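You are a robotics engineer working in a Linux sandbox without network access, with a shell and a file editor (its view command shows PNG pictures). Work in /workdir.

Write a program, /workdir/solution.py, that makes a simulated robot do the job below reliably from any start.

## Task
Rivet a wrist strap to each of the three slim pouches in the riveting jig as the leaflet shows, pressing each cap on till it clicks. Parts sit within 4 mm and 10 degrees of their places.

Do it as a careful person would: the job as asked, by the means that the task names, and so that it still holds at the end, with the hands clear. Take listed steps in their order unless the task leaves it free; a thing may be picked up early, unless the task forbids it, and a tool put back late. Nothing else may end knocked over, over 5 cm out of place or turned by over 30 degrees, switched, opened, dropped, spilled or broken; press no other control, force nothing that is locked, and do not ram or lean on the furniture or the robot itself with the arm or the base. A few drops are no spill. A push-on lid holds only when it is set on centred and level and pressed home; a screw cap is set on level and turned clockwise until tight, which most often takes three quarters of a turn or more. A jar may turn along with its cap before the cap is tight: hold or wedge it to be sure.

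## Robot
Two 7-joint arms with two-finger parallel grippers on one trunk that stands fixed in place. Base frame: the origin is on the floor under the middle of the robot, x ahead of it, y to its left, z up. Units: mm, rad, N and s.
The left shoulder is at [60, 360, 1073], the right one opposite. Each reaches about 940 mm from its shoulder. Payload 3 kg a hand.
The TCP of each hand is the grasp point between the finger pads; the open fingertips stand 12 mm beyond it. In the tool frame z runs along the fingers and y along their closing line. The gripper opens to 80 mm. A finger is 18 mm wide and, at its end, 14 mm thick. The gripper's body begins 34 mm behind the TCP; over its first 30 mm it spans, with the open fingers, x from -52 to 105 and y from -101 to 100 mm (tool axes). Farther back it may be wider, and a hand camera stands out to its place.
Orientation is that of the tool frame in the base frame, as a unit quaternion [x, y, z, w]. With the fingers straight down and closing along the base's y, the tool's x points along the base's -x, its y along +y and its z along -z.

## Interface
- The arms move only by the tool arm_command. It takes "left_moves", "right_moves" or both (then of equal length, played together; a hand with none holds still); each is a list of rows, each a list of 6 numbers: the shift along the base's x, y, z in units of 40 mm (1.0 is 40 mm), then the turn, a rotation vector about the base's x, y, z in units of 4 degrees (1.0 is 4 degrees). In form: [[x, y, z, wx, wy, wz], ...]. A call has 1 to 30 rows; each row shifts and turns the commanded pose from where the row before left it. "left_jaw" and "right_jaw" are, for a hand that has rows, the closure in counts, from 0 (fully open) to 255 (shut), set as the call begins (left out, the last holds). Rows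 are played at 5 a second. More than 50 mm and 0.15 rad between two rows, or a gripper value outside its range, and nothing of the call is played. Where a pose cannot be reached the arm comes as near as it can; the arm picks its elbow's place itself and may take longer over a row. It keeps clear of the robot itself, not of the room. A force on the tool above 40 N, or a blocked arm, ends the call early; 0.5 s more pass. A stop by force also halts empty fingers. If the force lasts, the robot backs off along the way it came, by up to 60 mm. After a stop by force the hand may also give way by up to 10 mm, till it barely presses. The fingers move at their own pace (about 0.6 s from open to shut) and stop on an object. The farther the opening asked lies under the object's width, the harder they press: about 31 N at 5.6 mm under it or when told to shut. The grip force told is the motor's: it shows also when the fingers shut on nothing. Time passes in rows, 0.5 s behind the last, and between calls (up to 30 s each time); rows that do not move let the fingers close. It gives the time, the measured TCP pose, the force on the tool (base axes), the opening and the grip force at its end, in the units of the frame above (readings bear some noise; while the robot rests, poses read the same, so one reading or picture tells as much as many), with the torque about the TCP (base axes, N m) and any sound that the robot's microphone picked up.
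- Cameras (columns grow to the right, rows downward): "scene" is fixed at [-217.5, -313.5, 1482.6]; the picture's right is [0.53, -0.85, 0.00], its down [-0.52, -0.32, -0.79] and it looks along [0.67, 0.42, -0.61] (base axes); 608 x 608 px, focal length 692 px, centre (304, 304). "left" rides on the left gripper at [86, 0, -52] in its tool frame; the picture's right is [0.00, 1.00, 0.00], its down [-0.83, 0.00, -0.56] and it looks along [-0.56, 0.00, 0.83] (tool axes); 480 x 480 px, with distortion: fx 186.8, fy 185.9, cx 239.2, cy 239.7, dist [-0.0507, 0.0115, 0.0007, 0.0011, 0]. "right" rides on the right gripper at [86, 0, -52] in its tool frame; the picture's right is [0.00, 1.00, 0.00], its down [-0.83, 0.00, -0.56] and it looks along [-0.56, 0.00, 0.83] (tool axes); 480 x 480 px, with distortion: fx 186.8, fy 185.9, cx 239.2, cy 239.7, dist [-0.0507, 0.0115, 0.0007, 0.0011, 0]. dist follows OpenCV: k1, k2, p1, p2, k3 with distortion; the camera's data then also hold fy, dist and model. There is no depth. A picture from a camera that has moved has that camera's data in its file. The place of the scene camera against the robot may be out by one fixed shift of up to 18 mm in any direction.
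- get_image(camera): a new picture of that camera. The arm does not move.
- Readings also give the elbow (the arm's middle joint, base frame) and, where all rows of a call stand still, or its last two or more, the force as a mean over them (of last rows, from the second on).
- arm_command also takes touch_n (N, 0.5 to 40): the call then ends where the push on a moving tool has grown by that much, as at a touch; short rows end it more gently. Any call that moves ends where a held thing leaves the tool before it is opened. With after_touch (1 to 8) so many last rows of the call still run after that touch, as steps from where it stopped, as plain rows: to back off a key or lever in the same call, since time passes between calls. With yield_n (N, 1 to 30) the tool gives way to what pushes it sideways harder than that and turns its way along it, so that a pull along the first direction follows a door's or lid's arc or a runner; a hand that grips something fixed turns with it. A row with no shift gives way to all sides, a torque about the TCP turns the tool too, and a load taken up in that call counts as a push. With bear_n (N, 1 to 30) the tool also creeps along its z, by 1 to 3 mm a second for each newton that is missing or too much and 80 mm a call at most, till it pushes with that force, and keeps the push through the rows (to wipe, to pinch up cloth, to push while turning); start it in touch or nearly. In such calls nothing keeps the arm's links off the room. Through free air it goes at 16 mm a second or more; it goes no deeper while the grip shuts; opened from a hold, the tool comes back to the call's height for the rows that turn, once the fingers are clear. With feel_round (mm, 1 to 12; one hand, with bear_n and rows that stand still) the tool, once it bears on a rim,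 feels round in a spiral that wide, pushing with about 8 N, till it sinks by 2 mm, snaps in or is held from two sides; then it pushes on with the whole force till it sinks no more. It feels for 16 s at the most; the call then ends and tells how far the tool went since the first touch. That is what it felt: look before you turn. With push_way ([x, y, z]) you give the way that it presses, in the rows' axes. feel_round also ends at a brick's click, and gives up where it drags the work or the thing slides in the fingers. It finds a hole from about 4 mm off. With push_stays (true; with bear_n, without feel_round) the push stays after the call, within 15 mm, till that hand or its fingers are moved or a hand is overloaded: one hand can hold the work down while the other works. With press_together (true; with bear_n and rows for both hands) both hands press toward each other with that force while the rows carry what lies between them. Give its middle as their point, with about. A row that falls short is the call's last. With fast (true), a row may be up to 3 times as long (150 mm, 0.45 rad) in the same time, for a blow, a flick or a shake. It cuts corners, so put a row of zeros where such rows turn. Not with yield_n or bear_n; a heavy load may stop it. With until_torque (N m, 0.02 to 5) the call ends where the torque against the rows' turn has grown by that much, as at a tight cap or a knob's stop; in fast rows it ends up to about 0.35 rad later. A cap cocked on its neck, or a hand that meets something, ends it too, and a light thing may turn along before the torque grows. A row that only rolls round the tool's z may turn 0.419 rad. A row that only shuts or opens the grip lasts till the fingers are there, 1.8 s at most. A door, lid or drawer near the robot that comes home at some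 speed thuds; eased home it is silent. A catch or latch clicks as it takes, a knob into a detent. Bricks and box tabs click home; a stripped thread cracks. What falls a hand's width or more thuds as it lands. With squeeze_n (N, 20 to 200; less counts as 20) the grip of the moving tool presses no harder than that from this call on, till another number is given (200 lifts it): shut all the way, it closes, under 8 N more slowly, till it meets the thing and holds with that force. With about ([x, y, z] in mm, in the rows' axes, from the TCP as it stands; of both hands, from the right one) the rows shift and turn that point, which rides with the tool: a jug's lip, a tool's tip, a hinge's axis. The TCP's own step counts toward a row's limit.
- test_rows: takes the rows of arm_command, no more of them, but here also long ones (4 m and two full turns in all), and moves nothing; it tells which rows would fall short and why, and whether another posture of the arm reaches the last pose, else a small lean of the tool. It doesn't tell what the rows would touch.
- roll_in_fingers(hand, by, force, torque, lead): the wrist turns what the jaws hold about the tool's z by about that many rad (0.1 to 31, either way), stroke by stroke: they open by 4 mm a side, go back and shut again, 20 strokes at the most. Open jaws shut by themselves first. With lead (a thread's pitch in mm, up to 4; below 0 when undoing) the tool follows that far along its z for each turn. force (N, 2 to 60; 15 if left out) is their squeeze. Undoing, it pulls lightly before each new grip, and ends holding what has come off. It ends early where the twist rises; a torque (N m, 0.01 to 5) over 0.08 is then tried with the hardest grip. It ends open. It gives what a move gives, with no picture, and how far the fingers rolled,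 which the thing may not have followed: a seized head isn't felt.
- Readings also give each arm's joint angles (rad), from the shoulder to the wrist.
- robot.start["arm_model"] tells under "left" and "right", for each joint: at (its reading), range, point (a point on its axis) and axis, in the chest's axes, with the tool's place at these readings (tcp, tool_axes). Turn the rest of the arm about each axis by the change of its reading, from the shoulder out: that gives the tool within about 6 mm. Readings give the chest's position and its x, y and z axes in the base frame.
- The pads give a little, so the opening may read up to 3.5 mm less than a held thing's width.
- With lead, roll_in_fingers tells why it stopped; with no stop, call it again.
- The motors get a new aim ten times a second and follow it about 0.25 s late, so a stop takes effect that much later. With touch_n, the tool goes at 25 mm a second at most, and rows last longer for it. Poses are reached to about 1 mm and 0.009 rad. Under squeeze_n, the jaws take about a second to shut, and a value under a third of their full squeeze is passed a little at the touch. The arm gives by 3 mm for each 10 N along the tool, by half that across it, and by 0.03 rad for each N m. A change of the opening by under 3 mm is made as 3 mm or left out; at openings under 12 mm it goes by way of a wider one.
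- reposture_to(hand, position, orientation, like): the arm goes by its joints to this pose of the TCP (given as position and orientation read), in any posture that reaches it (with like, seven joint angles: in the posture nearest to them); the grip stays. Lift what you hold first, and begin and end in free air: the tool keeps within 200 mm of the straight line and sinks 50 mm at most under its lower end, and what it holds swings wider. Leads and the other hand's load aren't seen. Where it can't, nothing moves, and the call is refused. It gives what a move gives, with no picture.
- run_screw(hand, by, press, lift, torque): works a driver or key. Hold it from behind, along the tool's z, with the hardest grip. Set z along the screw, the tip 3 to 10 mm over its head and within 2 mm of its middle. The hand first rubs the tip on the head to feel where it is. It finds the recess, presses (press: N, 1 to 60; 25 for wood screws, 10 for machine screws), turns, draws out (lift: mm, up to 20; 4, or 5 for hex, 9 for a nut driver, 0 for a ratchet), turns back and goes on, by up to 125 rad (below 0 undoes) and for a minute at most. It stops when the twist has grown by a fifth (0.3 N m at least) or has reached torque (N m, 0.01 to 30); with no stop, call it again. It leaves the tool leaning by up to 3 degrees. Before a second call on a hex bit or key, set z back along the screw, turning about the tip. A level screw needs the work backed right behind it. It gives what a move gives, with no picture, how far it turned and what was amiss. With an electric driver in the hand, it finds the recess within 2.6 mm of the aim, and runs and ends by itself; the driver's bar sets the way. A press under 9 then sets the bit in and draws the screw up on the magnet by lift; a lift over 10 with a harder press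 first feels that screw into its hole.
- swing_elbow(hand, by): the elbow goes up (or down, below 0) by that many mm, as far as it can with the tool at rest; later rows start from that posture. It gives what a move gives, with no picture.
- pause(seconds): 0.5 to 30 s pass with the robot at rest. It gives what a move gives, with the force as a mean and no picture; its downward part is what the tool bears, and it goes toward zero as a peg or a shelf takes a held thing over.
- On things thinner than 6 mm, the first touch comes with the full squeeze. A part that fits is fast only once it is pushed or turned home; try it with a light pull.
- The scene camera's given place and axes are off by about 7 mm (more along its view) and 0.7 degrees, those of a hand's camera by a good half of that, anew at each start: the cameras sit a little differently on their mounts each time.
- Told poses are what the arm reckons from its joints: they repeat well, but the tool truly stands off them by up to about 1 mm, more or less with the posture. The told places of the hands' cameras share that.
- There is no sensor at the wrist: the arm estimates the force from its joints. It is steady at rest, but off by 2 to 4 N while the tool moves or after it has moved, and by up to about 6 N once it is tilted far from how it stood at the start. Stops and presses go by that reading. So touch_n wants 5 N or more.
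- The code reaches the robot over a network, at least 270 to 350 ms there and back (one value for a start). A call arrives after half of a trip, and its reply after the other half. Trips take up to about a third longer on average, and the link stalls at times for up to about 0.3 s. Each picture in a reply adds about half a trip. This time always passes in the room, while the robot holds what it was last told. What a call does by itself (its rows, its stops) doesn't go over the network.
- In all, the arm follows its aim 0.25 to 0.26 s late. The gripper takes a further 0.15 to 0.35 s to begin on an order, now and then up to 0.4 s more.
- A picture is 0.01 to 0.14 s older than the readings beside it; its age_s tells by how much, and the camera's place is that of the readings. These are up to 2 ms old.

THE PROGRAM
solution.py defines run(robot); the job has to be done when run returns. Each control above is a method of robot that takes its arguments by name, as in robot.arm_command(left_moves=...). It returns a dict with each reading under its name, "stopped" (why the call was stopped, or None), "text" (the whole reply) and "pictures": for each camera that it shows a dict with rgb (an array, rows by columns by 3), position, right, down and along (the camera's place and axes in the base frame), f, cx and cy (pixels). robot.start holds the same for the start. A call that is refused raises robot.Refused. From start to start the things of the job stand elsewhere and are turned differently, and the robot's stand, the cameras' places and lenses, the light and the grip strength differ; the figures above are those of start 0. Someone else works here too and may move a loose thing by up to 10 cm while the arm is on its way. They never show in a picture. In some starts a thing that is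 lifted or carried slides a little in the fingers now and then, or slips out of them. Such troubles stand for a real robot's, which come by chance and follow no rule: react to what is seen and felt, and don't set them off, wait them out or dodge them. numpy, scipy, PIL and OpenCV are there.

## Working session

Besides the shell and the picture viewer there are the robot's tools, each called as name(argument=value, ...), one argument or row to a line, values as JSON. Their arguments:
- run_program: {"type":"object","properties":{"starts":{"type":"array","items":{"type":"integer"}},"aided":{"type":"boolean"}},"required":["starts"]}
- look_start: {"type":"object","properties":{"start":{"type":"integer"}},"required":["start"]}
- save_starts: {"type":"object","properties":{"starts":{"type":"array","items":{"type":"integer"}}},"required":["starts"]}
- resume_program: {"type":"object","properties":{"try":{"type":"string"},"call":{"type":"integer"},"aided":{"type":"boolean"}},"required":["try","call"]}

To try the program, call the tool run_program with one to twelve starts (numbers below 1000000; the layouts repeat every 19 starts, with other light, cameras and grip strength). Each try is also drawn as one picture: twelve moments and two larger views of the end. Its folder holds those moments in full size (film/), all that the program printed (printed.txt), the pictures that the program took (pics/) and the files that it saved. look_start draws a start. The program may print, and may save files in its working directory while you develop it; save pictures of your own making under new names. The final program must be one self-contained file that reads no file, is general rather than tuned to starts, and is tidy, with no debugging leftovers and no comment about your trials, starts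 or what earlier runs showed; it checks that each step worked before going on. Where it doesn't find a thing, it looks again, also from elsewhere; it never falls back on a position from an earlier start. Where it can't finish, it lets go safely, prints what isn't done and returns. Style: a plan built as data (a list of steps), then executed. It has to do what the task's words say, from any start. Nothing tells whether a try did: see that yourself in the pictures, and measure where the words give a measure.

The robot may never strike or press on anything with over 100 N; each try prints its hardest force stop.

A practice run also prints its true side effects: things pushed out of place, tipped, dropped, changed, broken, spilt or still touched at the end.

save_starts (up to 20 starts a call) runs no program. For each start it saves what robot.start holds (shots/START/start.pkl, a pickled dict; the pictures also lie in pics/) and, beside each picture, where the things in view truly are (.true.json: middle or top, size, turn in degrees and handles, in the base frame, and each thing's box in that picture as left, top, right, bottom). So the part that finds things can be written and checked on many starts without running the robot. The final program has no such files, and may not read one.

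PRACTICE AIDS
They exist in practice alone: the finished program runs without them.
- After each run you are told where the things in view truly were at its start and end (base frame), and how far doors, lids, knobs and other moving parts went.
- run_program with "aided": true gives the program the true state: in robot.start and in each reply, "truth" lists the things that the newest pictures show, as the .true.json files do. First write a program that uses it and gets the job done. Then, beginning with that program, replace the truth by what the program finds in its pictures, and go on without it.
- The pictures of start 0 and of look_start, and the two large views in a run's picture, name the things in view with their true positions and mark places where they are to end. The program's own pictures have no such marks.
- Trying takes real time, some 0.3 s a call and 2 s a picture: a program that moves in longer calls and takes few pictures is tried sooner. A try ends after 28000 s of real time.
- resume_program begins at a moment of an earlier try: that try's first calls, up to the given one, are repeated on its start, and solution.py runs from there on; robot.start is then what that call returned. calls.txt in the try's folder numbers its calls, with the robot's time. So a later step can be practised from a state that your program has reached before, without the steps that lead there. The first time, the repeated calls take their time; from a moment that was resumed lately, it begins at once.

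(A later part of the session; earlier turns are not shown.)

```bash
cd /workdir; cat src/h_job.py; cat src/y_plan.py
```

```text
# ---------------------------------------------------------------- the work

PARKED = (330.0, 560.0, 1000.0)
OVERVIEWS = ((380, 165), (380, 400), (380, -80))
CALIBRATION_VIEWS = (((-85, 0, 200), 0, 0), ((-60, 30, 120), -30, 15), ((-110, -30, 110), 30, 0))
LEFT_VIEWS = ((-110, 260, 280), (-110, 460, 280))
RIGHT_VIEWS = ((-190, -60, 170), (-180, -240, 170), (-180, -410, 170), (0, -410, 170), (0, -260, 170))
BOARD_VIEWS = ((-140, 70, 200), (-140, -70, 200), (-20, 0, 200))
LIKELY = {'post': 0.4, 'pouch': 0.55, 'tab': 0.4, 'cap': 0.4}
SWEEPS = 3
FIRM = 6.5
PROBES = np.array([turn(0, 0, 137.5 * k) @ (0.5 * math.sqrt(k), 0, 0) for k in range(10)])
GLINT_SHIFT = np.array([0.4, 0.2])

Fitting = namedtuple('Fitting', 'seat lookout swoop shape spread doubt least edge snug stride rounds rise seen play')
Fitting.__doc__ = """How a part goes into the jig, where its `seat` is this high over the table. It is held at
`lookout` from there, which it comes down to from `swoop` higher, and measured by its `shape`, with this `spread`,
this `doubt` of its height and at `least` this support. Off centre it lands on an `edge` this high over the seat;
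within `snug` it is in. `stride` scales the probes, of which there are so many `rounds`. The open fingers
`rise`; then it must be `seen` with this support within `play` of its place."""
FITTINGS = {
    'post': Fitting(CUP_FLOOR, (0, 0, 23), 0, lambda eye, opening: head_shape(eye), FLAT, 1.0, 0.3,
                    2.5, 1.5, 1.6, 3, 25, 0.35, 1.5),
    'pouch': Fitting(PLATE[2], (17, 0, 29), 0, gripped_flap_shape, (2, 1, 0.7, FIXED, 1, 1.5), 0.01, 0.55,
                     12.5, 3.0, 1.0, 1, 30, 0.35, 2.5),
    'tab': Fitting(PLATE[2] + FLAP_TOP, (0, -20, 22), 18, lambda eye, opening: tab_shape(eye), (1, 1, FIXED, FIXED, 4, 2), 0.4, 0.35,
                   8.7, 2.5, 1.0, 3, 25, 0.2, 2.5),
    'cap': Fitting(CAP_RESTING, (4, 0, 18), 0, lambda eye, opening: gripped_cap_shape(eye), FLAT, 0.5, 0.5,
                   2.8, 1.2, 1.0, 3, 16, 0.6, 2.0),
}


def in_place(name, found, place):
    square = name in ('post', 'cap') or abs(yaw_of(inverse(place) @ found)) < 6
    return square and lean_of(found) < 8 and apart(found[:3, 3], place[:3, 3]) < FITTINGS[name].play


def around(name):
    """Places of the camera, from a spot on the table, for seeing a part that lies near it."""
    return np.array([(x, y, 260 if name == 'pouch' else 170) for x, y in ((-110, 60), (-110, -60), (-10, -60), (-10, 60))], float)


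def parked(hand):
    return np.array([PARKED[0], PARKED[1] * hand.side, PARKED[2], 0, 0])


class Job:
    """The steps of the plan and what they share. `done` holds the results of the steps so far."""

    def __init__(self, robot):
        self.left, self.right = self.hands = Hand(robot, 'left'), Hand(robot, 'right')
        self.active, self.room = None, None
        self.done, self.clicks_before = {}, {}
        self.lost, self.unsure, self.fallen, self.sweeps = [], [], set(), Counter()

    @property
    def clicks(self):
        return self.left.clicks + self.right.clicks

    # ------------------------------------------------------------ moving

    def park(self, hand):
        goal = parked(hand)
        if self.room:
            self.follow(hand, self.room.route(hand, goal, hand.opening, hand.load, hand.part))
        else:
            x, y, z, yaw, tilt = hand.pose
            hand.go((min(x, 380), y, max(z, PARKED[2]), yaw, tilt), goal)
        self.active = None

    def follow(self, hand, way, opening=None):
        """Go along a way; slowly, and minding any touch, where it runs close to the leaflet or the wall."""
        for goal in way:
            poses = np.linspace(hand.pose, goal, 2 + int(apart(hand.pose, goal) / 20))
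            gaps = self.room.gaps(hand, poses, hand.opening, hand.load, only_tall=True)
            for tight, run in itertools.groupby(zip(np.minimum(gaps[:-1], gaps[1:]) < 16, poses[1:]), lambda piece: piece[0]):
                options = {'step': 5, 'touch_n': 10} if tight else {'step': 20 if hand.part else 45}
                hand.go(list(run)[-1][1], opening=opening, **options)

    def travel(self, hand, goal, opening=None):
        """Go to a pose, with the other hand out of the way. An arm that has wound itself up is unwound."""
        if self.active not in (None, hand):
            self.park(self.active)
        for last in (False, True):
            if hand.twisted:
                self.park(hand)
                hand.untwist()
            self.active = hand
            try:
                return self.follow(hand, self.room.route(hand, goal, max(hand.opening, opening or 0), hand.load, hand.part), opening)
            except Trouble:
                if last or hand.dropped or not hand.twisted:
                    raise

    def hands_for(self, place):
        """Both hands, the handier one first."""
        return sorted(self.hands, key=lambda hand: apart(hand.shoulder, place) - 120 * (hand is self.active))

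    def able(self, station):
        """The hands that can work at a station."""
        return [hand for hand in self.hands if reach_margin(hand, np.r_[apply(self.room.anvil(station), (70, 0, 0)), 0, 0]) > 25]

    # ------------------------------------------------------------ looking

    def find_jig(self):
        for hand in self.hands:
            self.park(hand)
        for x, y in OVERVIEWS:
            self.left.go((x, y, PARKED[2], 0, 0))
            view = self.left.look()
            view.mount = NOMINAL_MOUNT @ nudge(locate_fingers(view).x)
            for found in spot_jig(view):
                self.room, self.active = Room(found.frame), self.left
                return
        raise Trouble('the jig is not in sight')

    def calibrate_camera(self, name):
        """The left hand also fixes the jig's place; the right one is then made to agree with it."""
        hand, views = getattr(self, name), []
        for (x, y, z), yaw, tilt in CALIBRATION_VIEWS:
            pose = camera_pose(apply(self.room.jig, (x, y * hand.side - 70 * (hand is self.right), z)), yaw * hand.side, tilt)
            pose[:2] += unit(hand.shoulder[:2] - pose[:2]) * max(0, 10 - reach_margin(hand, pose))
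            views += self.glance(hand, pose, OPEN)
        if len(views) < 2:
            raise Trouble(f'the {name} camera does not get near the jig')
        found = calibrate(hand, views, self.room.jig)
        note('calibrated', name, found.frame[:3, 3], found.support)
        if found.support < 0.45:
            raise Trouble(f'the {name} camera does not make out the jig')
        if hand is self.left:
            self.room.jig = found.frame
        else:
            shift = self.room.jig[:3, 3] - found.frame[:3, 3]
            hand.offset, hand.bias = hand.offset + shift, hand.bias + shift

    def glance(self, hand, pose, opening):
        """A list with the picture from a pose; it is empty if the hand does not get there."""
        try:
            self.travel(hand, pose, opening)
        except Trouble as trouble:
            note('glance', trouble)
            return []
        return [hand.look()]

    def look_over(self, places):
        """Pictures from above these places, or from as near to them as a hand gets."""
        views = []
        for place in places:
            for back, hand in itertools.product((0, 40, 80, 120, 160), self.hands_for(place)):
                pose = camera_pose(place - (back, 0, 0), 0)
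                if self.room.allows(hand, pose, OPEN, tall=25):
                    views += self.glance(hand, pose, OPEN)
                    break
        return views

    def look_closely(self, place, height, backs, count):
        """Up to so many pictures of a place, each from another side."""
        for hand in self.hands_for(place):
            poses, rays = [], []
            for back, yaw in itertools.product(backs, (0, 45, -45, 90, -90, 20, -20)):
                ray = turn(0, 0, yaw) @ (-back, 0, height)
                pose = camera_pose(place + ray, yaw)
                if len(poses) < count and all(unit(ray) @ other < 0.9 for other in rays) \
                        and not behind_leaflet(place + ray, place, self.room.jig) and self.room.allows(hand, pose, 30, low=8):
                    poses.append(pose)
                    rays.append(unit(ray))
            if poses:
                break
        return [view for pose in poses for view in self.glance(hand, pose, 30)]

    def examine(self, name, guess, views=(), least=None, part=None):
        """The frame of a part whose mark is near a guess, or None if there is none. Where the given
        pictures leave a doubt, closer ones are taken. A pouch that was moved between them seems to float."""
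        def settle(these):
            starts = self.room.floors_near(guess) if name == 'post' and len(these) > 1 else [guess]
            return ranked(kind.settle(these, start) for start in starts)[0] if these else Found(guess, 0)

        kind, views = KINDS[name], best_views(views, guess[:3, 3], 3)
        if len(views) > 1 and name == 'post':
            found = settle(views)
            if found.support > 0.6 and lean_of(found.frame) < 1:
                return found.frame
        closer = self.look_closely(guess[:3, 3], kind.height, kind.backs, kind.views)
        found = settle(closer + views[:2] * (len(closer) == 1))
        note('examined', name, guess[:3, 3], '->', found.frame[:3, 3], round(yaw_of(found.frame)), round(lean_of(found.frame)), found.support)
        possible = name != 'pouch' or found.support > 0.7 or self.room.bears(placed(found.frame, SOLIDS[name]), part)
        return found.frame if possible and found.support >= (least or kind.least) else None

    def missing(self, name):
        return max(0, len(ANVIL_YS) - sum(part.kind == name and not part.doubted for part in self.room.parts))

    def gather(self, name, views):
        """Examine what looks like a part of this kind in the pictures, till none is missing."""
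        def is_new(mark):
            return all(apart(mark, footprint(part)[:3, 3]) > 11 for part in self.room.parts if part.kind == name)

        for guess, _ in KINDS[name].spot(views, self.room)[:self.missing(name) + 6]:
            place = self.examine(name, guess, views) if self.missing(name) and is_new(guess[:3, 3]) else None
            if place is not None and is_new(apply(place, KINDS[name].mark)):
                self.room.parts.append(Part(name, place))
                lay(self.room, self.room.parts[-1], place)

    def find_pouches(self):
        self.gather('pouch', self.look_over(apply(self.room.jig, LEFT_VIEWS)))

    def find_small_parts(self):
        room = self.room
        views = self.look_over(apply(room.jig, RIGHT_VIEWS))
        room.board = locate_board(views, room.jig)
        if room.board is None:
            raise Trouble('the board is not in sight')
        for y in BOARD_ROWS:
            room.parts += [Part('tab', room.board @ level(TAB_X, y, TAB_Z)), Part('cap', room.board @ level(CAP_X, y, CAP_Z))]
        self.gather('post', views)

    def follow_board(self):
        """Find the board anew. If it has moved, so has all that lies on it; tells whether it has."""
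        room = self.room
        board = locate_board(self.look_over(room.board[:3, 3] + np.array(BOARD_VIEWS)), room.jig)
        note('board', board is not None and (board - room.board)[:3, 3])
        if board is None or apart(board[:3, 3], room.board[:3, 3]) < 3 and abs(yaw_of(board) - yaw_of(room.board)) < 2:
            return False
        for part in filter(room.on_board, room.parts):
            part.frame = board @ inverse(room.board) @ part.frame
        room.board = board
        return True

    def scan(self, name, places):
        """Look for a missing part from these places. A pouch may first have to be pushed over."""
        views = self.look_over(places)
        self.gather(name, views)
        for place, _ in spot_standing(views, self.room)[:1] if name == 'pouch' and self.missing(name) else ():
            choice = choose_sweep(self.room, self.hands_for(place[:3, 3]), place)
            note('sweep', place[:3, 3], yaw_of(place), choice and choice[1:])
            if choice:
                hand, start, end = choice
                self.travel(hand, raised(start, 30), 0)
                hand.move(start, end, raised(end, 30), step=5, touch_n=8)
                self.gather(name, self.look_over(place[:3, 3] + around(name)))

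    def search(self, name, last=None):
        """Look for a part that is missing: round where it last was, then all over the table."""
        if self.missing(name) and last is not None:
            self.scan(name, np.r_[last[:2], self.room.table] + around(name))
        if self.missing(name) and self.sweeps[name] < SWEEPS:
            self.sweeps[name] += 1
            self.scan(name, apply(self.room.jig, [(x, y, around(name)[0, 2]) for y in span(560, -400, -160) for x in (-180, 0)]))

    def lose(self, part):
        self.room.parts.remove(part)
        self.lost.append(part)

    def find_again(self, part, least=None):
        """Take a closer look at where a part should be. Tells whether it is there."""
        place = self.examine(part.kind, footprint(part), least=least, part=part)
        if place is None:
            self.lose(part)
        else:
            lay(self.room, part, place)
        return place is not None

    # ------------------------------------------------------------ handling

    def pick(self, part, hand, grip):
        """Look at the part once more from above the grip, then take it and lift it."""
        room, kind, before = self.room, KINDS[part.kind], part.frame
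        hover = room.way_out(hand, grip.pose, grip.opening, (), part)[-1]
        views = self.glance(hand, hover, grip.opening)
        if not views:
            part.spend(hand, grip.pose)
            raise Trouble(f'the hand does not get over the {part.kind}')
        upright = lean_of(part.frame) < 10
        found = locate(views, kind.shape, part.frame, kind.spread if upright else (0.7, 0.7, 0.7, FIXED, FIXED, FIXED), 4 * upright)
        if found.support >= LIKELY[part.kind]:
            part.frame = found.frame
        elif room.on_board(part) and self.follow_board():
            raise Trouble('the board has been moved')
        elif self.find_again(part) and apart(part.position, before[:3, 3]) < 3 and part.frame[:3, 2] @ before[:3, 2] > 0.97:
            part.frame = frame(part.position, before[:3, :3]) if part.kind in ('post', 'cap') else part.frame
            self.travel(hand, hover, grip.opening)
        else:
            raise Trouble(f'a {part.kind} was no longer where it had been')
        change = part.frame @ inverse(before)
        pose = np.r_[apply(change, grip.pose[:3])[:2], grip.pose[2], grip.pose[3] + yaw_of(change), grip.pose[4]]
        way = room.way_out(hand, pose, grip.opening, (), part)
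        part.spend(hand, pose)
        if not way:
            raise Trouble(f'no room round the {part.kind}')
        hand.move(*way[::-1], step=5, touch_n=8)
        if hand.short_of(pose) > 2.5:
            raise Trouble(f'the fingers met something beside the {part.kind}')
        if not pose[4] and pose[2] - FINGERTIP < room.floor(pose[:3], part) + 1.5:
            hand.move(raised(pose, -3), step=1, touch_n=5)
        hand.set_jaws(0 if part.kind == 'post' else grip.width - FIRM, 4)
        if abs(hand.opening - grip.width) > 2 + 0.03 * grip.width and not (grip.grade and max(2, grip.width - 4.5) < hand.opening < grip.width + 10):
            hand.set_jaws(grip.opening)
            self.follow(hand, way[1:])
            self.find_again(part)
            raise Trouble(f'the fingers did not get the {part.kind}')
        hand.take(part, grip, kind.centre)
        part.spent, part.doubted = [], False
        self.follow(hand, (room.way_out(hand, hand.pose, hand.opening, hand.load, part) or way)[1:])

    def release(self, hand, place, rise=25):
        """Open the fingers and draw them up from the part, which should now lie at this place."""
        part = hand.give_up()
        part.frame = place
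        hand.set_jaws(hand.grip.opening + 2)
        hand.go(withdrawn(hand.pose, rise), step=8)
        return part

    def set_down(self, hand, able):
        """Put what the hand holds on a free spot and see how it came to lie. What falls over is looked for anew."""
        pose, rest = choose_rest(self.room, hand, self.hands_for(hand.pose), able)
        hand.part.spent.append((hand, pose))
        self.travel(hand, raised(pose, 25))
        hand.move(raised(pose, -6), step=1.5, touch_n=6)
        part = self.release(hand, rest)
        if is_flipping(pose):
            self.lose(part)
        else:
            self.find_again(part)

    def slide(self, part, hand, pose, shift):
        """Press on a part with the shut fingers and draw it along."""
        part.spent.append((hand, pose))
        self.travel(hand, raised(pose, 10), 0)
        hand.set_jaws(0)
        hand.move(raised(pose, -8), step=1.5, touch_n=5)
        hand.move(hand.pose + shift, step=3, bear_n=7)
        hand.go(raised(hand.pose, 20), step=8)
        part.frame = frame(shift[:3]) @ part.frame
        self.find_again(part)

    def loose(self, name, station, doubted=False):
        """The loose parts of a kind, the nearest to a station first; if some lie on the jig, only these."""
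        parts = [part for part in self.room.parts if (part.kind, part.state, part.doubted) == (name, 'loose', doubted)]
        in_the_way = [part for part in parts if (np.abs(apply(inverse(self.room.jig), part.position)[:2]) < PLATE[:2]).all()]
        return sorted(in_the_way or parts, key=lambda part: apart(part.position, self.room.anvil(station)[:3, 3]))

    def choose(self, parts, station):
        """The part that is easiest to get for a station, with its hand and grip; else None."""
        for limit, part in itertools.product((5, 15, math.inf), parts):
            choice = choose_grip(self.room, part, self.hands_for(part.position), self.able(station), limit, part.spent)
            if choice:
                return (part, *choice)
        return None

    def make_room(self, part, station):
        """Slide a part that cannot be taken where it lies, or else doubt it. The board would slide along with it."""
        slides = part.kind != 'post' and len(part.spent) < 3 and not self.room.on_board(part)
        choice = slides and choose_slide(self.room, part, self.hands_for(part.position), self.able(station))
        note('slide', part.kind, part.position, choice and choice[1:])
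        if choice:
            self.slide(part, *choice)
        else:
            part.doubted = True

    def fetch(self, name, station):
        """Get a part of this kind into a hand, gripped as the jig needs it."""
        for _ in range(8):
            self.recover()
            if not self.loose(name, station):
                self.search(name)
            parts = self.loose(name, station)
            choice = self.choose(parts or self.loose(name, station, True), station)
            if choice:
                part, hand, grip = choice
                note('grip', name, part.position, hand.name, grip)
                self.pick(part, hand, grip)
                if grip.grade == 0:
                    return hand
                self.set_down(hand, self.able(station))
            elif parts:
                self.make_room(parts[0], station)
            else:
                break
        raise Trouble(f'no {name} can be got at')

    def undo(self, name, station):
        """Note that a part has to be fitted anew."""
        part = self.done.pop((name, station))
        part.state = 'loose'
        self.unsure.append(part)

    def recover(self):
        """Clear up after trouble: put down what is still in the fingers and look for what is gone."""
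        for hand in self.hands:
            if hand.dropped:
                self.fallen.add(hand.part.kind)
                self.lose(hand.give_up())
            elif hand.part:
                self.set_down(hand, self.hands)
        while self.unsure:
            self.find_again(self.unsure.pop())
        while self.lost:
            part = self.lost.pop()
            self.search(part.kind, footprint(part)[:3, 3])

    # ------------------------------------------------------------ assembling

    def over(self, hand, place):
        """The pose that brings the held part's origin to a place, square to the jig."""
        twist = wrap(yaw_of(hand.tool @ hand.held) - hand.pose[3]) if hand.part.kind in ('pouch', 'tab') else 0
        return pose_at(place, hand.held[:3, 3], yaw_of(self.room.jig) - twist)

    def remeasure(self, hand, view, fitting, height_known):
        """Find in a picture how the part sits in the fingers. The picture gives only the line on
        which it lies; unless its height is known, take the point nearest to where it was thought to be."""
        guess = view.tool @ hand.held
        found = locate([view], lambda eye: fitting.shape(eye, view.opening), guess, fitting.spread, 3)
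        if found.support < fitting.least:
            raise Trouble(f'the {hand.part.kind} does not sit in the fingers as it should')
        ray = found.frame[:3, 3] - view.camera[:3, 3]
        weighted = ray / np.square((0.5, 0.5, 0.01 if height_known else fitting.doubt))
        found.frame[:3, 3] -= ray * (weighted @ (found.frame - guess)[:3, 3]) / (weighted @ ray)
        hand.held = inverse(view.tool) @ found.frame

    def check_pouch(self, hand, place):
        """A pouch that has slid in the fingers would poke the leaflet, so it is first looked at short of its place."""
        self.travel(hand, self.over(hand, place - (30, 0, 0)))
        view, fitting = hand.look(), FITTINGS['pouch']
        if locate([view], lambda eye: fitting.shape(eye, view.opening), view.tool @ hand.held, fitting.spread, 3).support < 0.4:
            raise Trouble('the pouch has slid in the fingers')

    def height_over(self, hand, place):
        """How far the held part, where the fingers have it, is above this height."""
        height = hand.pose[2] - inverse(hand.held)[2, 3] - place[2]
        note('height', hand.part.kind, round(height, 1), 'off', apply(hand.tool, hand.held[:3, 3])[:2] - place[:2], hand.name)
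        return height

    def thread(self, hand, seat, fitting):
        """Lower the held part to its seat; where it lands on an edge, try again close by. Tells whether
        it came down. If not, the touches have shown how high it sits in the fingers."""
        edge, heights = fitting.edge, []
        hand.go(self.over(hand, seat + (0, 0, edge + 8)), step=8)
        for probe in PROBES * fitting.stride:
            hand.go(self.over(hand, seat + probe + (0, 0, max([edge, *heights]) + 3)), step=2)
            hand.move(self.over(hand, seat + probe - (0, 0, 3)), step=1.2, touch_n=5)
            height = self.height_over(hand, seat)
            if fitting.snug <= height < edge - 4:
                hand.move(raised(hand.pose, -edge / 2), step=1, touch_n=7)
                height = self.height_over(hand, seat)
            if height < fitting.snug:
                return True
            heights.append(height)
            hand.go(raised(hand.pose, max(edge, *heights) + 3 - height), step=5)
        hand.go(raised(hand.pose, 8), step=5)
        hand.held[2, 3] += (np.median(heights) - edge) * (fitting.rounds > 1)
        return False

    def confirm(self, part, place):
        """Take a closer look at a part that should lie at this place in the jig."""
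        part.state = 'loose'
        if not (self.find_again(part, FITTINGS[part.kind].seen) and in_place(part.kind, part.frame, place)):
            raise Trouble(f'the {part.kind} does not lie in its place')
        part.state = 'fitted'
        return part

    def leave(self, hand, place, fitting):
        """Let go of the held part and make sure that it lies in its place."""
        part = self.release(hand, place, fitting.rise)
        found = locate([hand.look()], KINDS[part.kind].shape, place, KINDS[part.kind].spread)
        part.state = 'fitted'
        return part if found.support >= fitting.seen and in_place(part.kind, found.frame, place) else self.confirm(part, place)

    def sight(self, view, name, station):
        """Where in a picture a station takes this part: the anvil's cup, or else the post."""
        anvil = self.room.anvil(station)
        if name == 'post':
            return locate([view], anvil_shape, anvil, FLAT, 3).frame[:2, 3]
        post = self.done['post', station].frame
        if name != 'pouch':
            low = PLATE[2] + FLAP_TOP + TAB_THICK * (name == 'cap') - CUP_FLOOR
            found = locate([view], lambda eye: stem_shape(eye, low), post, (0.6, 0.6, FIXED, FIXED, FIXED, FIXED), 0, (2.5, 1.5, 1.5))
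        elif cup_is_empty(view, anvil):
            self.undo('post', station)
            raise Trouble('the post is no longer in its anvil')
        else:
            found = locate([view], post_shape, post, FLAT)
        return found.frame[:2, 3] + GLINT_SHIFT

    def fit_part(self, name, station):
        """Fetch a part, measure it in the fingers and against the station, lower it there and leave it.
        A pouch that has fallen may have knocked another one off its post."""
        if name == 'tab' and 'pouch' in self.fallen:
            pouch = self.done.pop(('pouch', station))
            self.done['pouch', station] = self.confirm(pouch, pouch.frame)
        hand, fitting = self.fetch(name, station), FITTINGS[name]
        seat = np.r_[self.room.anvil(station)[:2, 3], self.room.table + fitting.seat]
        self.clicks_before[station] = self.clicks
        if name == 'pouch':
            self.check_pouch(hand, seat + fitting.lookout)
        for count in range(fitting.rounds):
            self.travel(hand, self.over(hand, seat + fitting.lookout + (0, 0, fitting.swoop)))
            if fitting.swoop:
                hand.go(self.over(hand, seat + fitting.lookout), step=10)
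            view = hand.look()
            seat[:2] = self.sight(view, name, station)
            self.remeasure(hand, view, fitting, count > 0)
            if self.thread(hand, seat, fitting):
                return self.leave(hand, level(*seat, yaw_of(self.room.jig)), fitting)
        raise Trouble(f'the {name} does not go into its place')

    def press_cap(self, station):
        cap = self.done['cap', station]
        hand = [hand for hand in self.hands_for(cap.position) if hand in self.able(station)][0]
        top = pose_at(cap.position + (0, 0, CAP_TOP), (0, 0, FINGERTIP), yaw_of(self.room.jig))
        self.travel(hand, raised(top, 7), 0)
        hand.set_jaws(0)
        hand.move(raised(top, -4), step=1, touch_n=5)
        note('press touch', hand.pose[2] - self.room.table)
        pushed = 0.0
        while self.clicks == self.clicks_before[station] and pushed < 24 and hand.reading('force')[2] < 32:
            hand.send([(0, 0, -1.5 / 40, 0, 0, 0), STILL])
            pushed += 1.5
        note('pressed', self.clicks - self.clicks_before[station], pushed, hand.reading('force'))
        hand.send([(0, 0, (pushed + 16) / 160, 0, 0, 0)] * 4)
        if self.clicks == self.clicks_before[station]:
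            self.undo('cap', station)
            raise Trouble('the cap did not click')

    def clear_hands(self):
        if self.active:
            self.park(self.active)


# ---------------------------------------------------------------- the plan

Step = namedtuple('Step', 'key title action arguments needs')
Step.__doc__ = """`key` names the step's result; `needs` is the key of an earlier step."""
STATIONS = {2: 'left', 1: 'middle', 0: 'right'}
TRIES = 6


def fit_step(name, station, title, needs):
    return Step((name, station), title.format(STATIONS[station]), Job.fit_part, (name, station), needs)


PLAN = [
    Step('jig', 'find the jig', Job.find_jig, (), None),
    Step('left camera', 'calibrate the left camera', Job.calibrate_camera, ('left',), 'jig'),
    Step('pouches', 'find the pouches', Job.find_pouches, (), 'left camera'),
    Step('right camera', 'calibrate the right camera', Job.calibrate_camera, ('right',), 'pouches'),
    Step('small parts', 'find the posts, tabs and caps', Job.find_small_parts, (), 'right camera'),
    *[fit_step('post', n, 'set a post into the {} anvil', 'small parts') for n in STATIONS],
    *[fit_step('pouch', n, 'lay a pouch over the {} post', ('post', n)) for n in STATIONS],
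    *[fit_step('tab', n, 'lay a strap tab over the {} post', ('pouch', n)) for n in STATIONS],
    *[step for n in STATIONS for step in (
        fit_step('cap', n, 'set a cap on the {} post', ('tab', n)),
        Step(('rivet', n), f'press the {STATIONS[n]} cap till it clicks', Job.press_cap, (n,), ('cap', n)))],
    Step('clear', 'clear the hands', Job.clear_hands, (), None),
]


def next_step(job, failures):
    """The first step that can be done now. One that has failed three times waits for the others."""
    ready = [step for step in PLAN if step.key not in job.done and failures[step.key] < TRIES and step.needs in (None, *job.done)]
    return min(ready, key=lambda step: failures[step.key] // 3, default=None)


def attempt(job, robot, step):
    """Do a step; tells whether it worked."""
    job.done.pop('clear', None)
    try:
        job.recover()
        job.done[step.key] = step.action(job, *step.arguments)
    except (Trouble, robot.Refused, ValueError, cv2.error) as trouble:
        print(f'{step.title}: {trouble}')
    return step.key in job.done


def run(robot):
    job, failures = Job(robot), Counter()
    while step := next_step(job, failures):
        failures[step.key] += not attempt(job, robot, step)
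    for hand in job.hands:
        hand.let_go()
    undone = [step.title for step in PLAN if step.key not in job.done]
    print('Not done: ' + '; '.join(undone) if undone else 'All three straps are riveted.')
```

```bash
cd /workdir; cat src/e_room.py; cat dev/t134.py; cat dev/drops.py; cat dev/final.py; cat dev/mk.sh; cat dev/ed.py
```

```text
# ---------------------------------------------------------------- keeping clear
# A solid is a list of boxes; a box is the frame at its middle and its half sizes.

def box(low, high, base=np.eye(4)):
    low, high = np.array(low, float), np.array(high, float)
    return base @ frame((low + high) / 2), np.abs(high - low) / 2


def placed(base, solid):
    return [(base @ middle, half) for middle, half in solid]


def bottom(solid):
    return min(middle[2, 3] - np.abs(middle[2, :3]) @ half for middle, half in solid)


def summit(solid):
    return max(middle[2, 3] + np.abs(middle[2, :3]) @ half for middle, half in solid)


def round_box(radius, low, high):
    """An upright cylinder, as the four boxes that make up an octagon."""
    return [box((-radius, -0.415 * radius, low), (radius, 0.415 * radius, high), level(0, 0, 0, yaw)) for yaw in (0, 45, 90, 135)]


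LEAFLET = frame((112, 0, 0), turn(0, 21.3, 0))
LEAFLET_HALF = 210.0
TALL_THINGS = [
    box((-1, -LEAFLET_HALF, 0), (4, LEAFLET_HALF, 320), LEAFLET),
    box((0, -120, 0), (130, 120, 320), LEAFLET),
    box((233, -2000, -500), (900, 2000, 2000)),
    box((187, -2000, -500), (900, -485, 2000)),
]
TABLE = [box((TABLE_TOP[0][0], TABLE_TOP[1][0], -50), (TABLE_TOP[0][1], TABLE_TOP[1][1], 0))]
JIG_SOLID = [box((-PLATE[0], -PLATE[1], 0), PLATE), box((112, -LEAFLET_HALF, 0), (233, LEAFLET_HALF, 4))] + [
    part for y in ANVIL_YS for part in (
        box((ANVIL_X - 10, y - 10, 0), (ANVIL_X + 10, y + 10, ANVIL_TOP)), box((-101, y - 12, 0), (-82, y + 12, 28)),
        box((75, y - 25, 0), (81, y - 19, 28)), box((75, y + 42, 0), (81, y + 48, 28)))]
BOARD_SOLID = [box((-BOARD[0], -BOARD[1], 0), BOARD)] + [
    part for y in BOARD_ROWS for part in (
        box((CAP_X - 4, y - 4, 0), (CAP_X + 4, y + 4, CAP_Z + 3)), box((-96, y - 8, 0), (TAB_X - 3, y + 8, TAB_Z)),
        box((-6, y - 9, 0), (12, y + 9, BOARD[2] + 2)))]
SOLIDS = {
    'post': [box((-6, -6, 0), (6, 6, POST_HEAD)), box((-2, -2, 0), (2, 2, POST_LENGTH))],
    'pouch': [box((x, POUCH_LOW[1], POUCH_HIGH[2] - top), (end, POUCH_HIGH[1], top))
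              for x, end, top in ((25, POUCH_HIGH[0], POUCH_HIGH[2]), (POUCH_LOW[0], 14, FLAP_TOP), (14, 25, 17))],
    'tab': [box((-14, -11, 0), (11, 11, TAB_THICK)), box((-55, -9, 0), (-14, 9, 5)), box((-100, -10, -14), (-55, 10, 5)),
            box((-125, -18, -21), (-100, 18, -10)), box((-164, -18, -21), (-125, 18, -20))],
    'cap': [box((-6.6, -6.6, 0), (6.6, 6.6, 7))],
}
FLAT_BOXES = {'post': 0, 'pouch': 3, 'tab': 1, 'cap': 0}
HAND_SOLID = [
    box((-20, -103, -107), (20, 103, -34)), box((-32, -32, -112), (32, 32, -88)),
    box((-52, -17, -81), (-20, 17, -44)),
    box((77, -13, -83), (112, 13, -48)), box((20, -6, -101), (80, 6, -70)),
    box((-31, -93, -153), (31, -30, -110)), box((-7, 30, -128), (7, 104, -106)),
] + round_box(45, -300, -110)
SIDESTEPS = ((0, 0), (15, 0), (35, 0), (0, 25), (0, 50), (5, 75), (0, 100))
FINGER_STEPS = ((9, 0, 14.3, -6, FINGERTIP), (10.5, 7, 21, -18, -6), (10.5, 10, 30, -36, -18))
WRIST_BACK, WRIST_OFFSET, WRIST_HALF = 207.0, 88.0, (58.0, 135.0, 58.0)


def finger_solid(opening):
    return [box((-x, side * (opening / 2 + inner), top), (x, side * (opening / 2 + outer), tip))
            for x, inner, outer, top, tip in FINGER_STEPS for side in (1, -1)]


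def hand_solid(opening):
    return HAND_SOLID + finger_solid(opening)


def wrist_frame(hand, tool):
    """Where the forearm ends; y runs along the axis of the joint there."""
    flange = apply(tool, (0, 0, -WRIST_BACK))
    axis = unit(np.cross(tool[:3, 2], (hand.shoulder - flange) * (1, 1, 0)))
    inward = np.cross(axis, tool[:3, 2])
    return frame(flange + WRIST_OFFSET * inward, np.c_[inward, axis, tool[:3, 2]])


def is_flipping(pose):
    """Whether the fingers are nearly level, as for tipping a pouch over."""
    return pose[4] < -50


def reach_margin(hand, pose):
    """How much the elbow and the wrist have to spare in this pose; below zero it is out of reach.
    Nearly level fingers cannot point away from the shoulder."""
    arm = wrist_frame(hand, tool_frame(pose))[:3, 3] - hand.shoulder
    length, twist = np.linalg.norm(arm), (pose[3] - heading(arm)) * hand.side
    sideways = 3 * (abs(twist) - 55) if is_flipping(pose) else math.inf
    return min(length - 215, 695 - length, 3 * (twist + 200), 3 * (110 - twist), sideways)


def separation(frames, halves, solid):
    """For each of a stack of solids a lower bound on its distance from another solid."""
    others, sizes = np.array([middle for middle, _ in solid]), np.array([half for _, half in solid])
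    axes = frames[:, :, None, :3, :3].swapaxes(-1, -2)
    cosines = axes @ others[:, :3, :3]
    offset = (axes @ (others[:, :3, 3] - frames[:, :, None, :3, 3])[..., None])[..., 0]
    a, b, spread = halves[:, None, :, None], sizes[:, None, :], np.abs(cosines)
    faces = np.maximum(np.abs(offset) - a[..., 0] - (spread * b).sum(-1),
                       np.abs((offset[..., None] * cosines).sum(-2)) - sizes - (spread * a).sum(-2))
    one, two = [1, 2, 0], [2, 0, 1]
    edges = (np.abs(offset[..., two, None] * cosines[..., one, :] - offset[..., one, None] * cosines[..., two, :])
             - a[..., one, :] * spread[..., two, :] - a[..., two, :] * spread[..., one, :]
             - b[..., one] * spread[..., two] - b[..., two] * spread[..., one]) / np.sqrt(np.maximum(1 - spread ** 2, 1e-4))
    return np.maximum(faces.max(-1), np.where(spread < 0.999, edges, -np.inf).max((-1, -2))).min((1, 2))


def gap_between(solid, other):
    frames, halves = (np.array(column) for column in zip(*solid))
    return separation(frames[None], halves, other)[0]


def near(solid, point, radius):
    """The boxes of a solid that come within a horizontal distance of a point."""
    return [(middle, half) for middle, half in solid if apart(middle[:3, 3], point) - np.linalg.norm(half) < radius]


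def distinct(way):
    return way[:1] + [b for a, b in zip(way, way[1:]) if np.linalg.norm(b - a) > 0.01]


class Part:
    """A loose thing as last seen. `state` is 'loose', 'held' or 'fitted'; `spent` lists the poses in which
    taking it or setting it down failed. A part that cannot be taken is `doubted`: it may be something else."""

    def __init__(self, kind, place):
        self.kind, self.frame, self.state = kind, place, 'loose'
        self.spent, self.doubted = [], False

    @property
    def position(self):
        return self.frame[:3, 3]

    @property
    def solid(self):
        return placed(self.frame, SOLIDS[self.kind])

    def spend(self, hand, pose):
        """Note a try at taking the part."""
        self.spent.append((hand, pose))
        self.doubted = len(self.spent) > 1


class Room:
    """What stands in the hands' way."""

    def __init__(self, jig):
        self.jig, self.board, self.parts = jig, None, []

    @property
    def table(self):
        return self.jig[2, 3]

    @property
    def skyline(self):
        """The height that the low things reach; a pouch that lies on another one raises it."""
        return max([self.table + LOW_THINGS_TOP] + [summit(part.solid) for part in self.parts if (part.kind, part.state) == ('pouch', 'loose')])

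    def anvil(self, station):
        return self.jig @ level(ANVIL_X, ANVIL_YS[station], ANVIL_TOP)

    def on_board(self, part):
        return self.board is not None and (np.abs(apply(inverse(self.board), part.position)[:2]) < BOARD[:2]).all()

    def solids(self, but=None):
        """What lies on the table, each with the number of its first boxes that a part can rest on."""
        solids = [(placed(self.jig, JIG_SOLID), 1)] + ([(placed(self.board, BOARD_SOLID), 1)] if self.board is not None else [])
        return solids + [(part.solid, FLAT_BOXES[part.kind]) for part in self.parts if part is not but and part.state != 'held']

    def things(self, but=None):
        return [piece for solid, _ in self.solids(but) for piece in solid]

    def fixtures(self):
        """The small things that rise from the floor."""
        return [piece for solid, flat in self.solids() for piece in solid[flat:]]

    def floor(self, points, but=None):
        """Height of the table or of the flat thing on it under each point."""
        height = np.full(np.shape(points)[:-1], self.table)
        for middle, half in (piece for solid, flat in self.solids(but) for piece in solid[:flat]):
            over = (np.abs(apply(inverse(middle), points)[..., :2]) < half[:2]).all(-1)
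            height = np.where(over, np.maximum(height, middle[2, 3] + half[2]), height)
        return height

    def floors_near(self, place):
        """A place, and beside it one on each other floor that is close by."""
        disc = place[:3, 3] + np.vstack([circle((0, 0, 0), radius, ANY, 24)[:, :3] for radius in (4, 8)])
        heights = self.floor(disc)
        return [place] + [level(*disc[heights == z, :2].mean(0), z) for z in np.unique(heights) if abs(z - place[2, 3]) > 3]

    def bears(self, solid, but=None):
        """Whether a solid would rest on something, rather than float or be sunk into the table."""
        return bottom(solid) > self.table - 7 and gap_between(solid, placed(self.jig, TABLE + TALL_THINGS) + self.things(but)) < 7

    def gaps(self, hand, poses, opening, load=(), but=None, only_tall=False):
        """For each pose the distance from the tall things, and from the table and what lies on it."""
        solid = hand_solid(opening) + list(load)
        tools = np.array([tool_frame(pose) for pose in poses])
        frames = tools[:, None] @ np.array([middle for middle, _ in solid])
        frames = np.concatenate([frames, [[wrist_frame(hand, tool)] for tool in tools]], 1)
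        halves = np.array([half for _, half in solid] + [WRIST_HALF])
        tall = separation(frames, halves, placed(self.jig, TALL_THINGS))
        if only_tall:
            return tall
        bottoms = frames[..., 2, 3] - (np.abs(frames[..., 2, :3]) * halves).sum(-1) - self.skyline
        low = bottoms.min(1)
        close = low < 10
        if close.any():
            deep = bottoms.min(0) < 10
            places = frames[close][:, deep, :3, 3].reshape(-1, 3)
            centre = places.mean(0)
            radius = max(apart(centre, place) for place in places) + np.linalg.norm(halves[deep], axis=1).max() + 10
            low[close] = separation(frames[close][:, deep], halves[deep], placed(self.jig, TABLE) + near(self.things(but), centre, radius))
        return tall, np.minimum(low, 10)

    def passes(self, hand, way, opening, load, but, needs):
        """Whether the hand keeps the needed gaps all along a way."""
        for a, b in zip(way, way[1:]):
            count = 2 + int(max(np.linalg.norm((b - a)[:3]) / 10, np.abs(b - a)[3:].max() / 4))
            poses = np.linspace(a, b, count)
            tall, low = self.gaps(hand, poses, opening, load, but)
            if tall.min() < needs[0] or low.min() < needs[1] or min(reach_margin(hand, pose) for pose in poses) < needs[2]:
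                return False
        return True

    def needs(self, hand, poses, opening, load, but):
        """The gaps to keep near these poses: the usual ones, or less where they leave no more."""
        tall, low = self.gaps(hand, poses, opening, load, but)
        return min(20, tall.min() - 1.5), min(3.5, low.min() - 0.5), min(-10, *(reach_margin(hand, pose) - 5 for pose in poses))

    def way_out(self, hand, pose, opening, load=(), but=None):
        """Poses that lead from a pose up to the height for crossing, from where the hand can draw back."""
        tall, low, reach = self.needs(hand, [pose], opening, load, but)
        outward = math.copysign(1, pose[1] - self.jig[1, 3])
        rise = self.skyline + 6 - bottom(placed(tool_frame(pose), hand_solid(opening) + list(load)))
        rise = rise if rise > 2 else 0.0
        for squeeze, (back, aside), first in itertools.product((0, 3.5), SIDESTEPS, (rise, min(rise, 13))):
            beside = pose + (-back, aside * outward, 0, 0, 0)
            way = [pose, raised(pose, first), raised(beside, first), raised(beside, rise)]
            drawn = np.r_[min(beside[0], self.jig[0, 3] + 20), way[-1][1:]]
            if self.passes(hand, [way[-1], drawn], opening, load, but, (tall - squeeze, low, -math.inf)) \
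                    and self.passes(hand, way, opening, load, but, (tall - squeeze, low, reach)):
                return distinct(way)
        return None

    def allows(self, hand, pose, opening, load=(), but=None, tall=20, low=2.5):
        """Whether the hand can get to a pose with these gaps; the one below it may be 3 mm less."""
        if reach_margin(hand, pose) < 15:
            return False
        gaps = self.gaps(hand, [pose, raised(pose, 3)], opening, load, but)
        return gaps[0].min() >= tall and gaps[1][1] >= low and self.way_out(hand, pose, opening, load, but) is not None

    def route(self, hand, goal, opening, load=(), but=None):
        """Poses that lead from where the hand is to the goal, over the things and round the leaflet."""
        out, back = self.way_out(hand, hand.pose, opening, load, but), self.way_out(hand, goal, opening, load, but)
        if out and back:
            needs = self.needs(hand, [out[0], out[-1], back[0], back[-1]], opening, load, but)
            if apart(out[0], goal) < 40 and self.passes(hand, [out[0], goal], opening, load, but, needs):
                return [goal]
            for lift, limit in itertools.product((0, 20, 60), (math.inf, 60, 20, -20, -60, -110)):
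                ends = [np.r_[min(pose[0], self.jig[0, 3] + limit), raised(pose, lift)[1:]] for pose in (out[-1], back[-1])]
                for bend in ([], [np.r_[self.jig[0, 3] - 20, np.mean(ends, 0)[1:]]]):
                    way = [out[-1], ends[0], *bend, ends[1], back[-1]]
                    if self.passes(hand, way, opening, load, but, needs):
                        return distinct(out + way[1:-1] + back[::-1])[1:] or [goal]
        raise Trouble(f'no clear way for the {hand.name} arm')
from ps import *
from multiprocessing import Pool
import time,sys
class H:
    def __init__(s,side): s.side=side; s.name='left' if side>0 else 'right'; s.shoulder=np.array([60,360*side,1073.]); s.pose=np.array([330,560*side,1000,0,0.])
L,R=H(1),H(-1)
def one(seed):
    rng=np.random.default_rng(seed)
    room=Room(level(rng.choice([465,515,565,615]),rng.choice([65,115,165,215,265]),740)); st=rng.integers(3)
    a=room.anvil(st)[:3,3]
    while True:
        r,ph,az=rng.uniform(12,34),rng.uniform(0,360),rng.uniform(0,360)
        place=resting_post(np.r_[a[:2],750]+turn(0,0,ph)@(r,0,0),109,az)
        pts=apply(place,turned(PROFILES['post']))
        if np.linalg.norm(pts[:,:2]-a[:2],axis=1).min()>10 and gap_between(placed(place,SOLIDS['post']),placed(room.jig,[b for b in JIG_SOLID[1:] if abs(b[0][0,3]-ANVIL_X)>1]))>0: break
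    part=Part('post',place); room.parts.append(part)
    hands=sorted((L,R),key=lambda h:apart(h.shoulder,a)); t0=time.time()
    c=choose_grip(room,part,hands,hands)
    return round(np.linalg.norm(pts[:,:2]-a[:2],axis=1).min()-10,1),c and round(c[1].grade,1),time.time()-t0
if __name__=='__main__':
    with Pool(2) as P: O=P.map(one,range(200))
    for lo,hi in ((0,2),(2,5),(5,10),(10,30)):
        print(lo,hi,sorted(Counter(g for d,g,t in O if lo<=d<hi).items(),key=str))
    print('time',np.percentile([t for d,g,t in O],[50,90,100]))
# development only: lets a post go over its anvil, then lets the program fit it
def truth_of(job, word, where):
    ts = job.left.robot.things(word)
    t = min(ts, key=lambda t: apart(t['centre'], where), default=None)
    return t and (t['centre'], t['tilt'])
def drop_post(job, n):
    hand = job.fetch('post', n)
    seat = np.r_[job.room.anvil(n)[:2, 3], job.room.table + CUP_FLOOR]
    job.travel(hand, job.over(hand, seat + (0, 0, 23) + turn(0, 0, seat[0] + seat[1] * 7) @ (1.5, 0, 0)))
    hand.set_jaws(12); hand.set_jaws(0)
    say('post let go', len(LOG), truth_of(job, 'post', seat), seat.round())
def fit_it(job, n):
    part = job.fit_part('post', n)
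    say('fitted', len(LOG), truth_of(job, 'post', part.position))
    return part
PLAN[5:] = [s for n in (2, 1, 0) for s in (Step(('drop', n), 'drop a post', drop_post, (n,), 'small parts'), Step(('post', n), 'fit it', fit_it, (n,), ('drop', n)))]
TRIES = 3
LIMIT = 330
import glob, re, py_compile
text = ''.join(open(p).read() for p in sorted(glob.glob('/workdir/src/[a-y]_*.py')))
text = re.sub(r'\n *note\(.*\)(?=\n)', '', text)
text = text.replace("        except Trouble as trouble:\n            return []", "        except Trouble:\n            return []")
text = text.replace("""        height = hand.pose[2] - inverse(hand.held)[2, 3] - place[2]
        return height
""", """        return hand.pose[2] - inverse(hand.held)[2, 3] - place[2]
""")
text = re.sub(r'\n{2,}(# -{64})', r'\n\n\n\1', text).rstrip('\n') + '\n'
assert 'note(' not in text
open('/workdir/solution.py', 'w').write(text)
py_compile.compile('/workdir/solution.py', doraise=True)
print(len(text.splitlines()), 'lines')
#!/bin/bash
cd /workdir; cat src/[a-y]_*.py dev/rec.py "$@" > solution.py; python -m py_compile solution.py && wc -l solution.py
def sub(path, a, b):
    path='/workdir/src/'+path
    s=open(path).read(); assert s.count(a)==1, (path,a,s.count(a)); open(path,'w').write(s.replace(a,b))
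def between(path, a, b, new):
    path='/workdir/src/'+path
    s=open(path).read(); i=s.index(a); j=s.index(b,i+1) if b else len(s); open(path,'w').write(s[:i]+new+s[j:])
```

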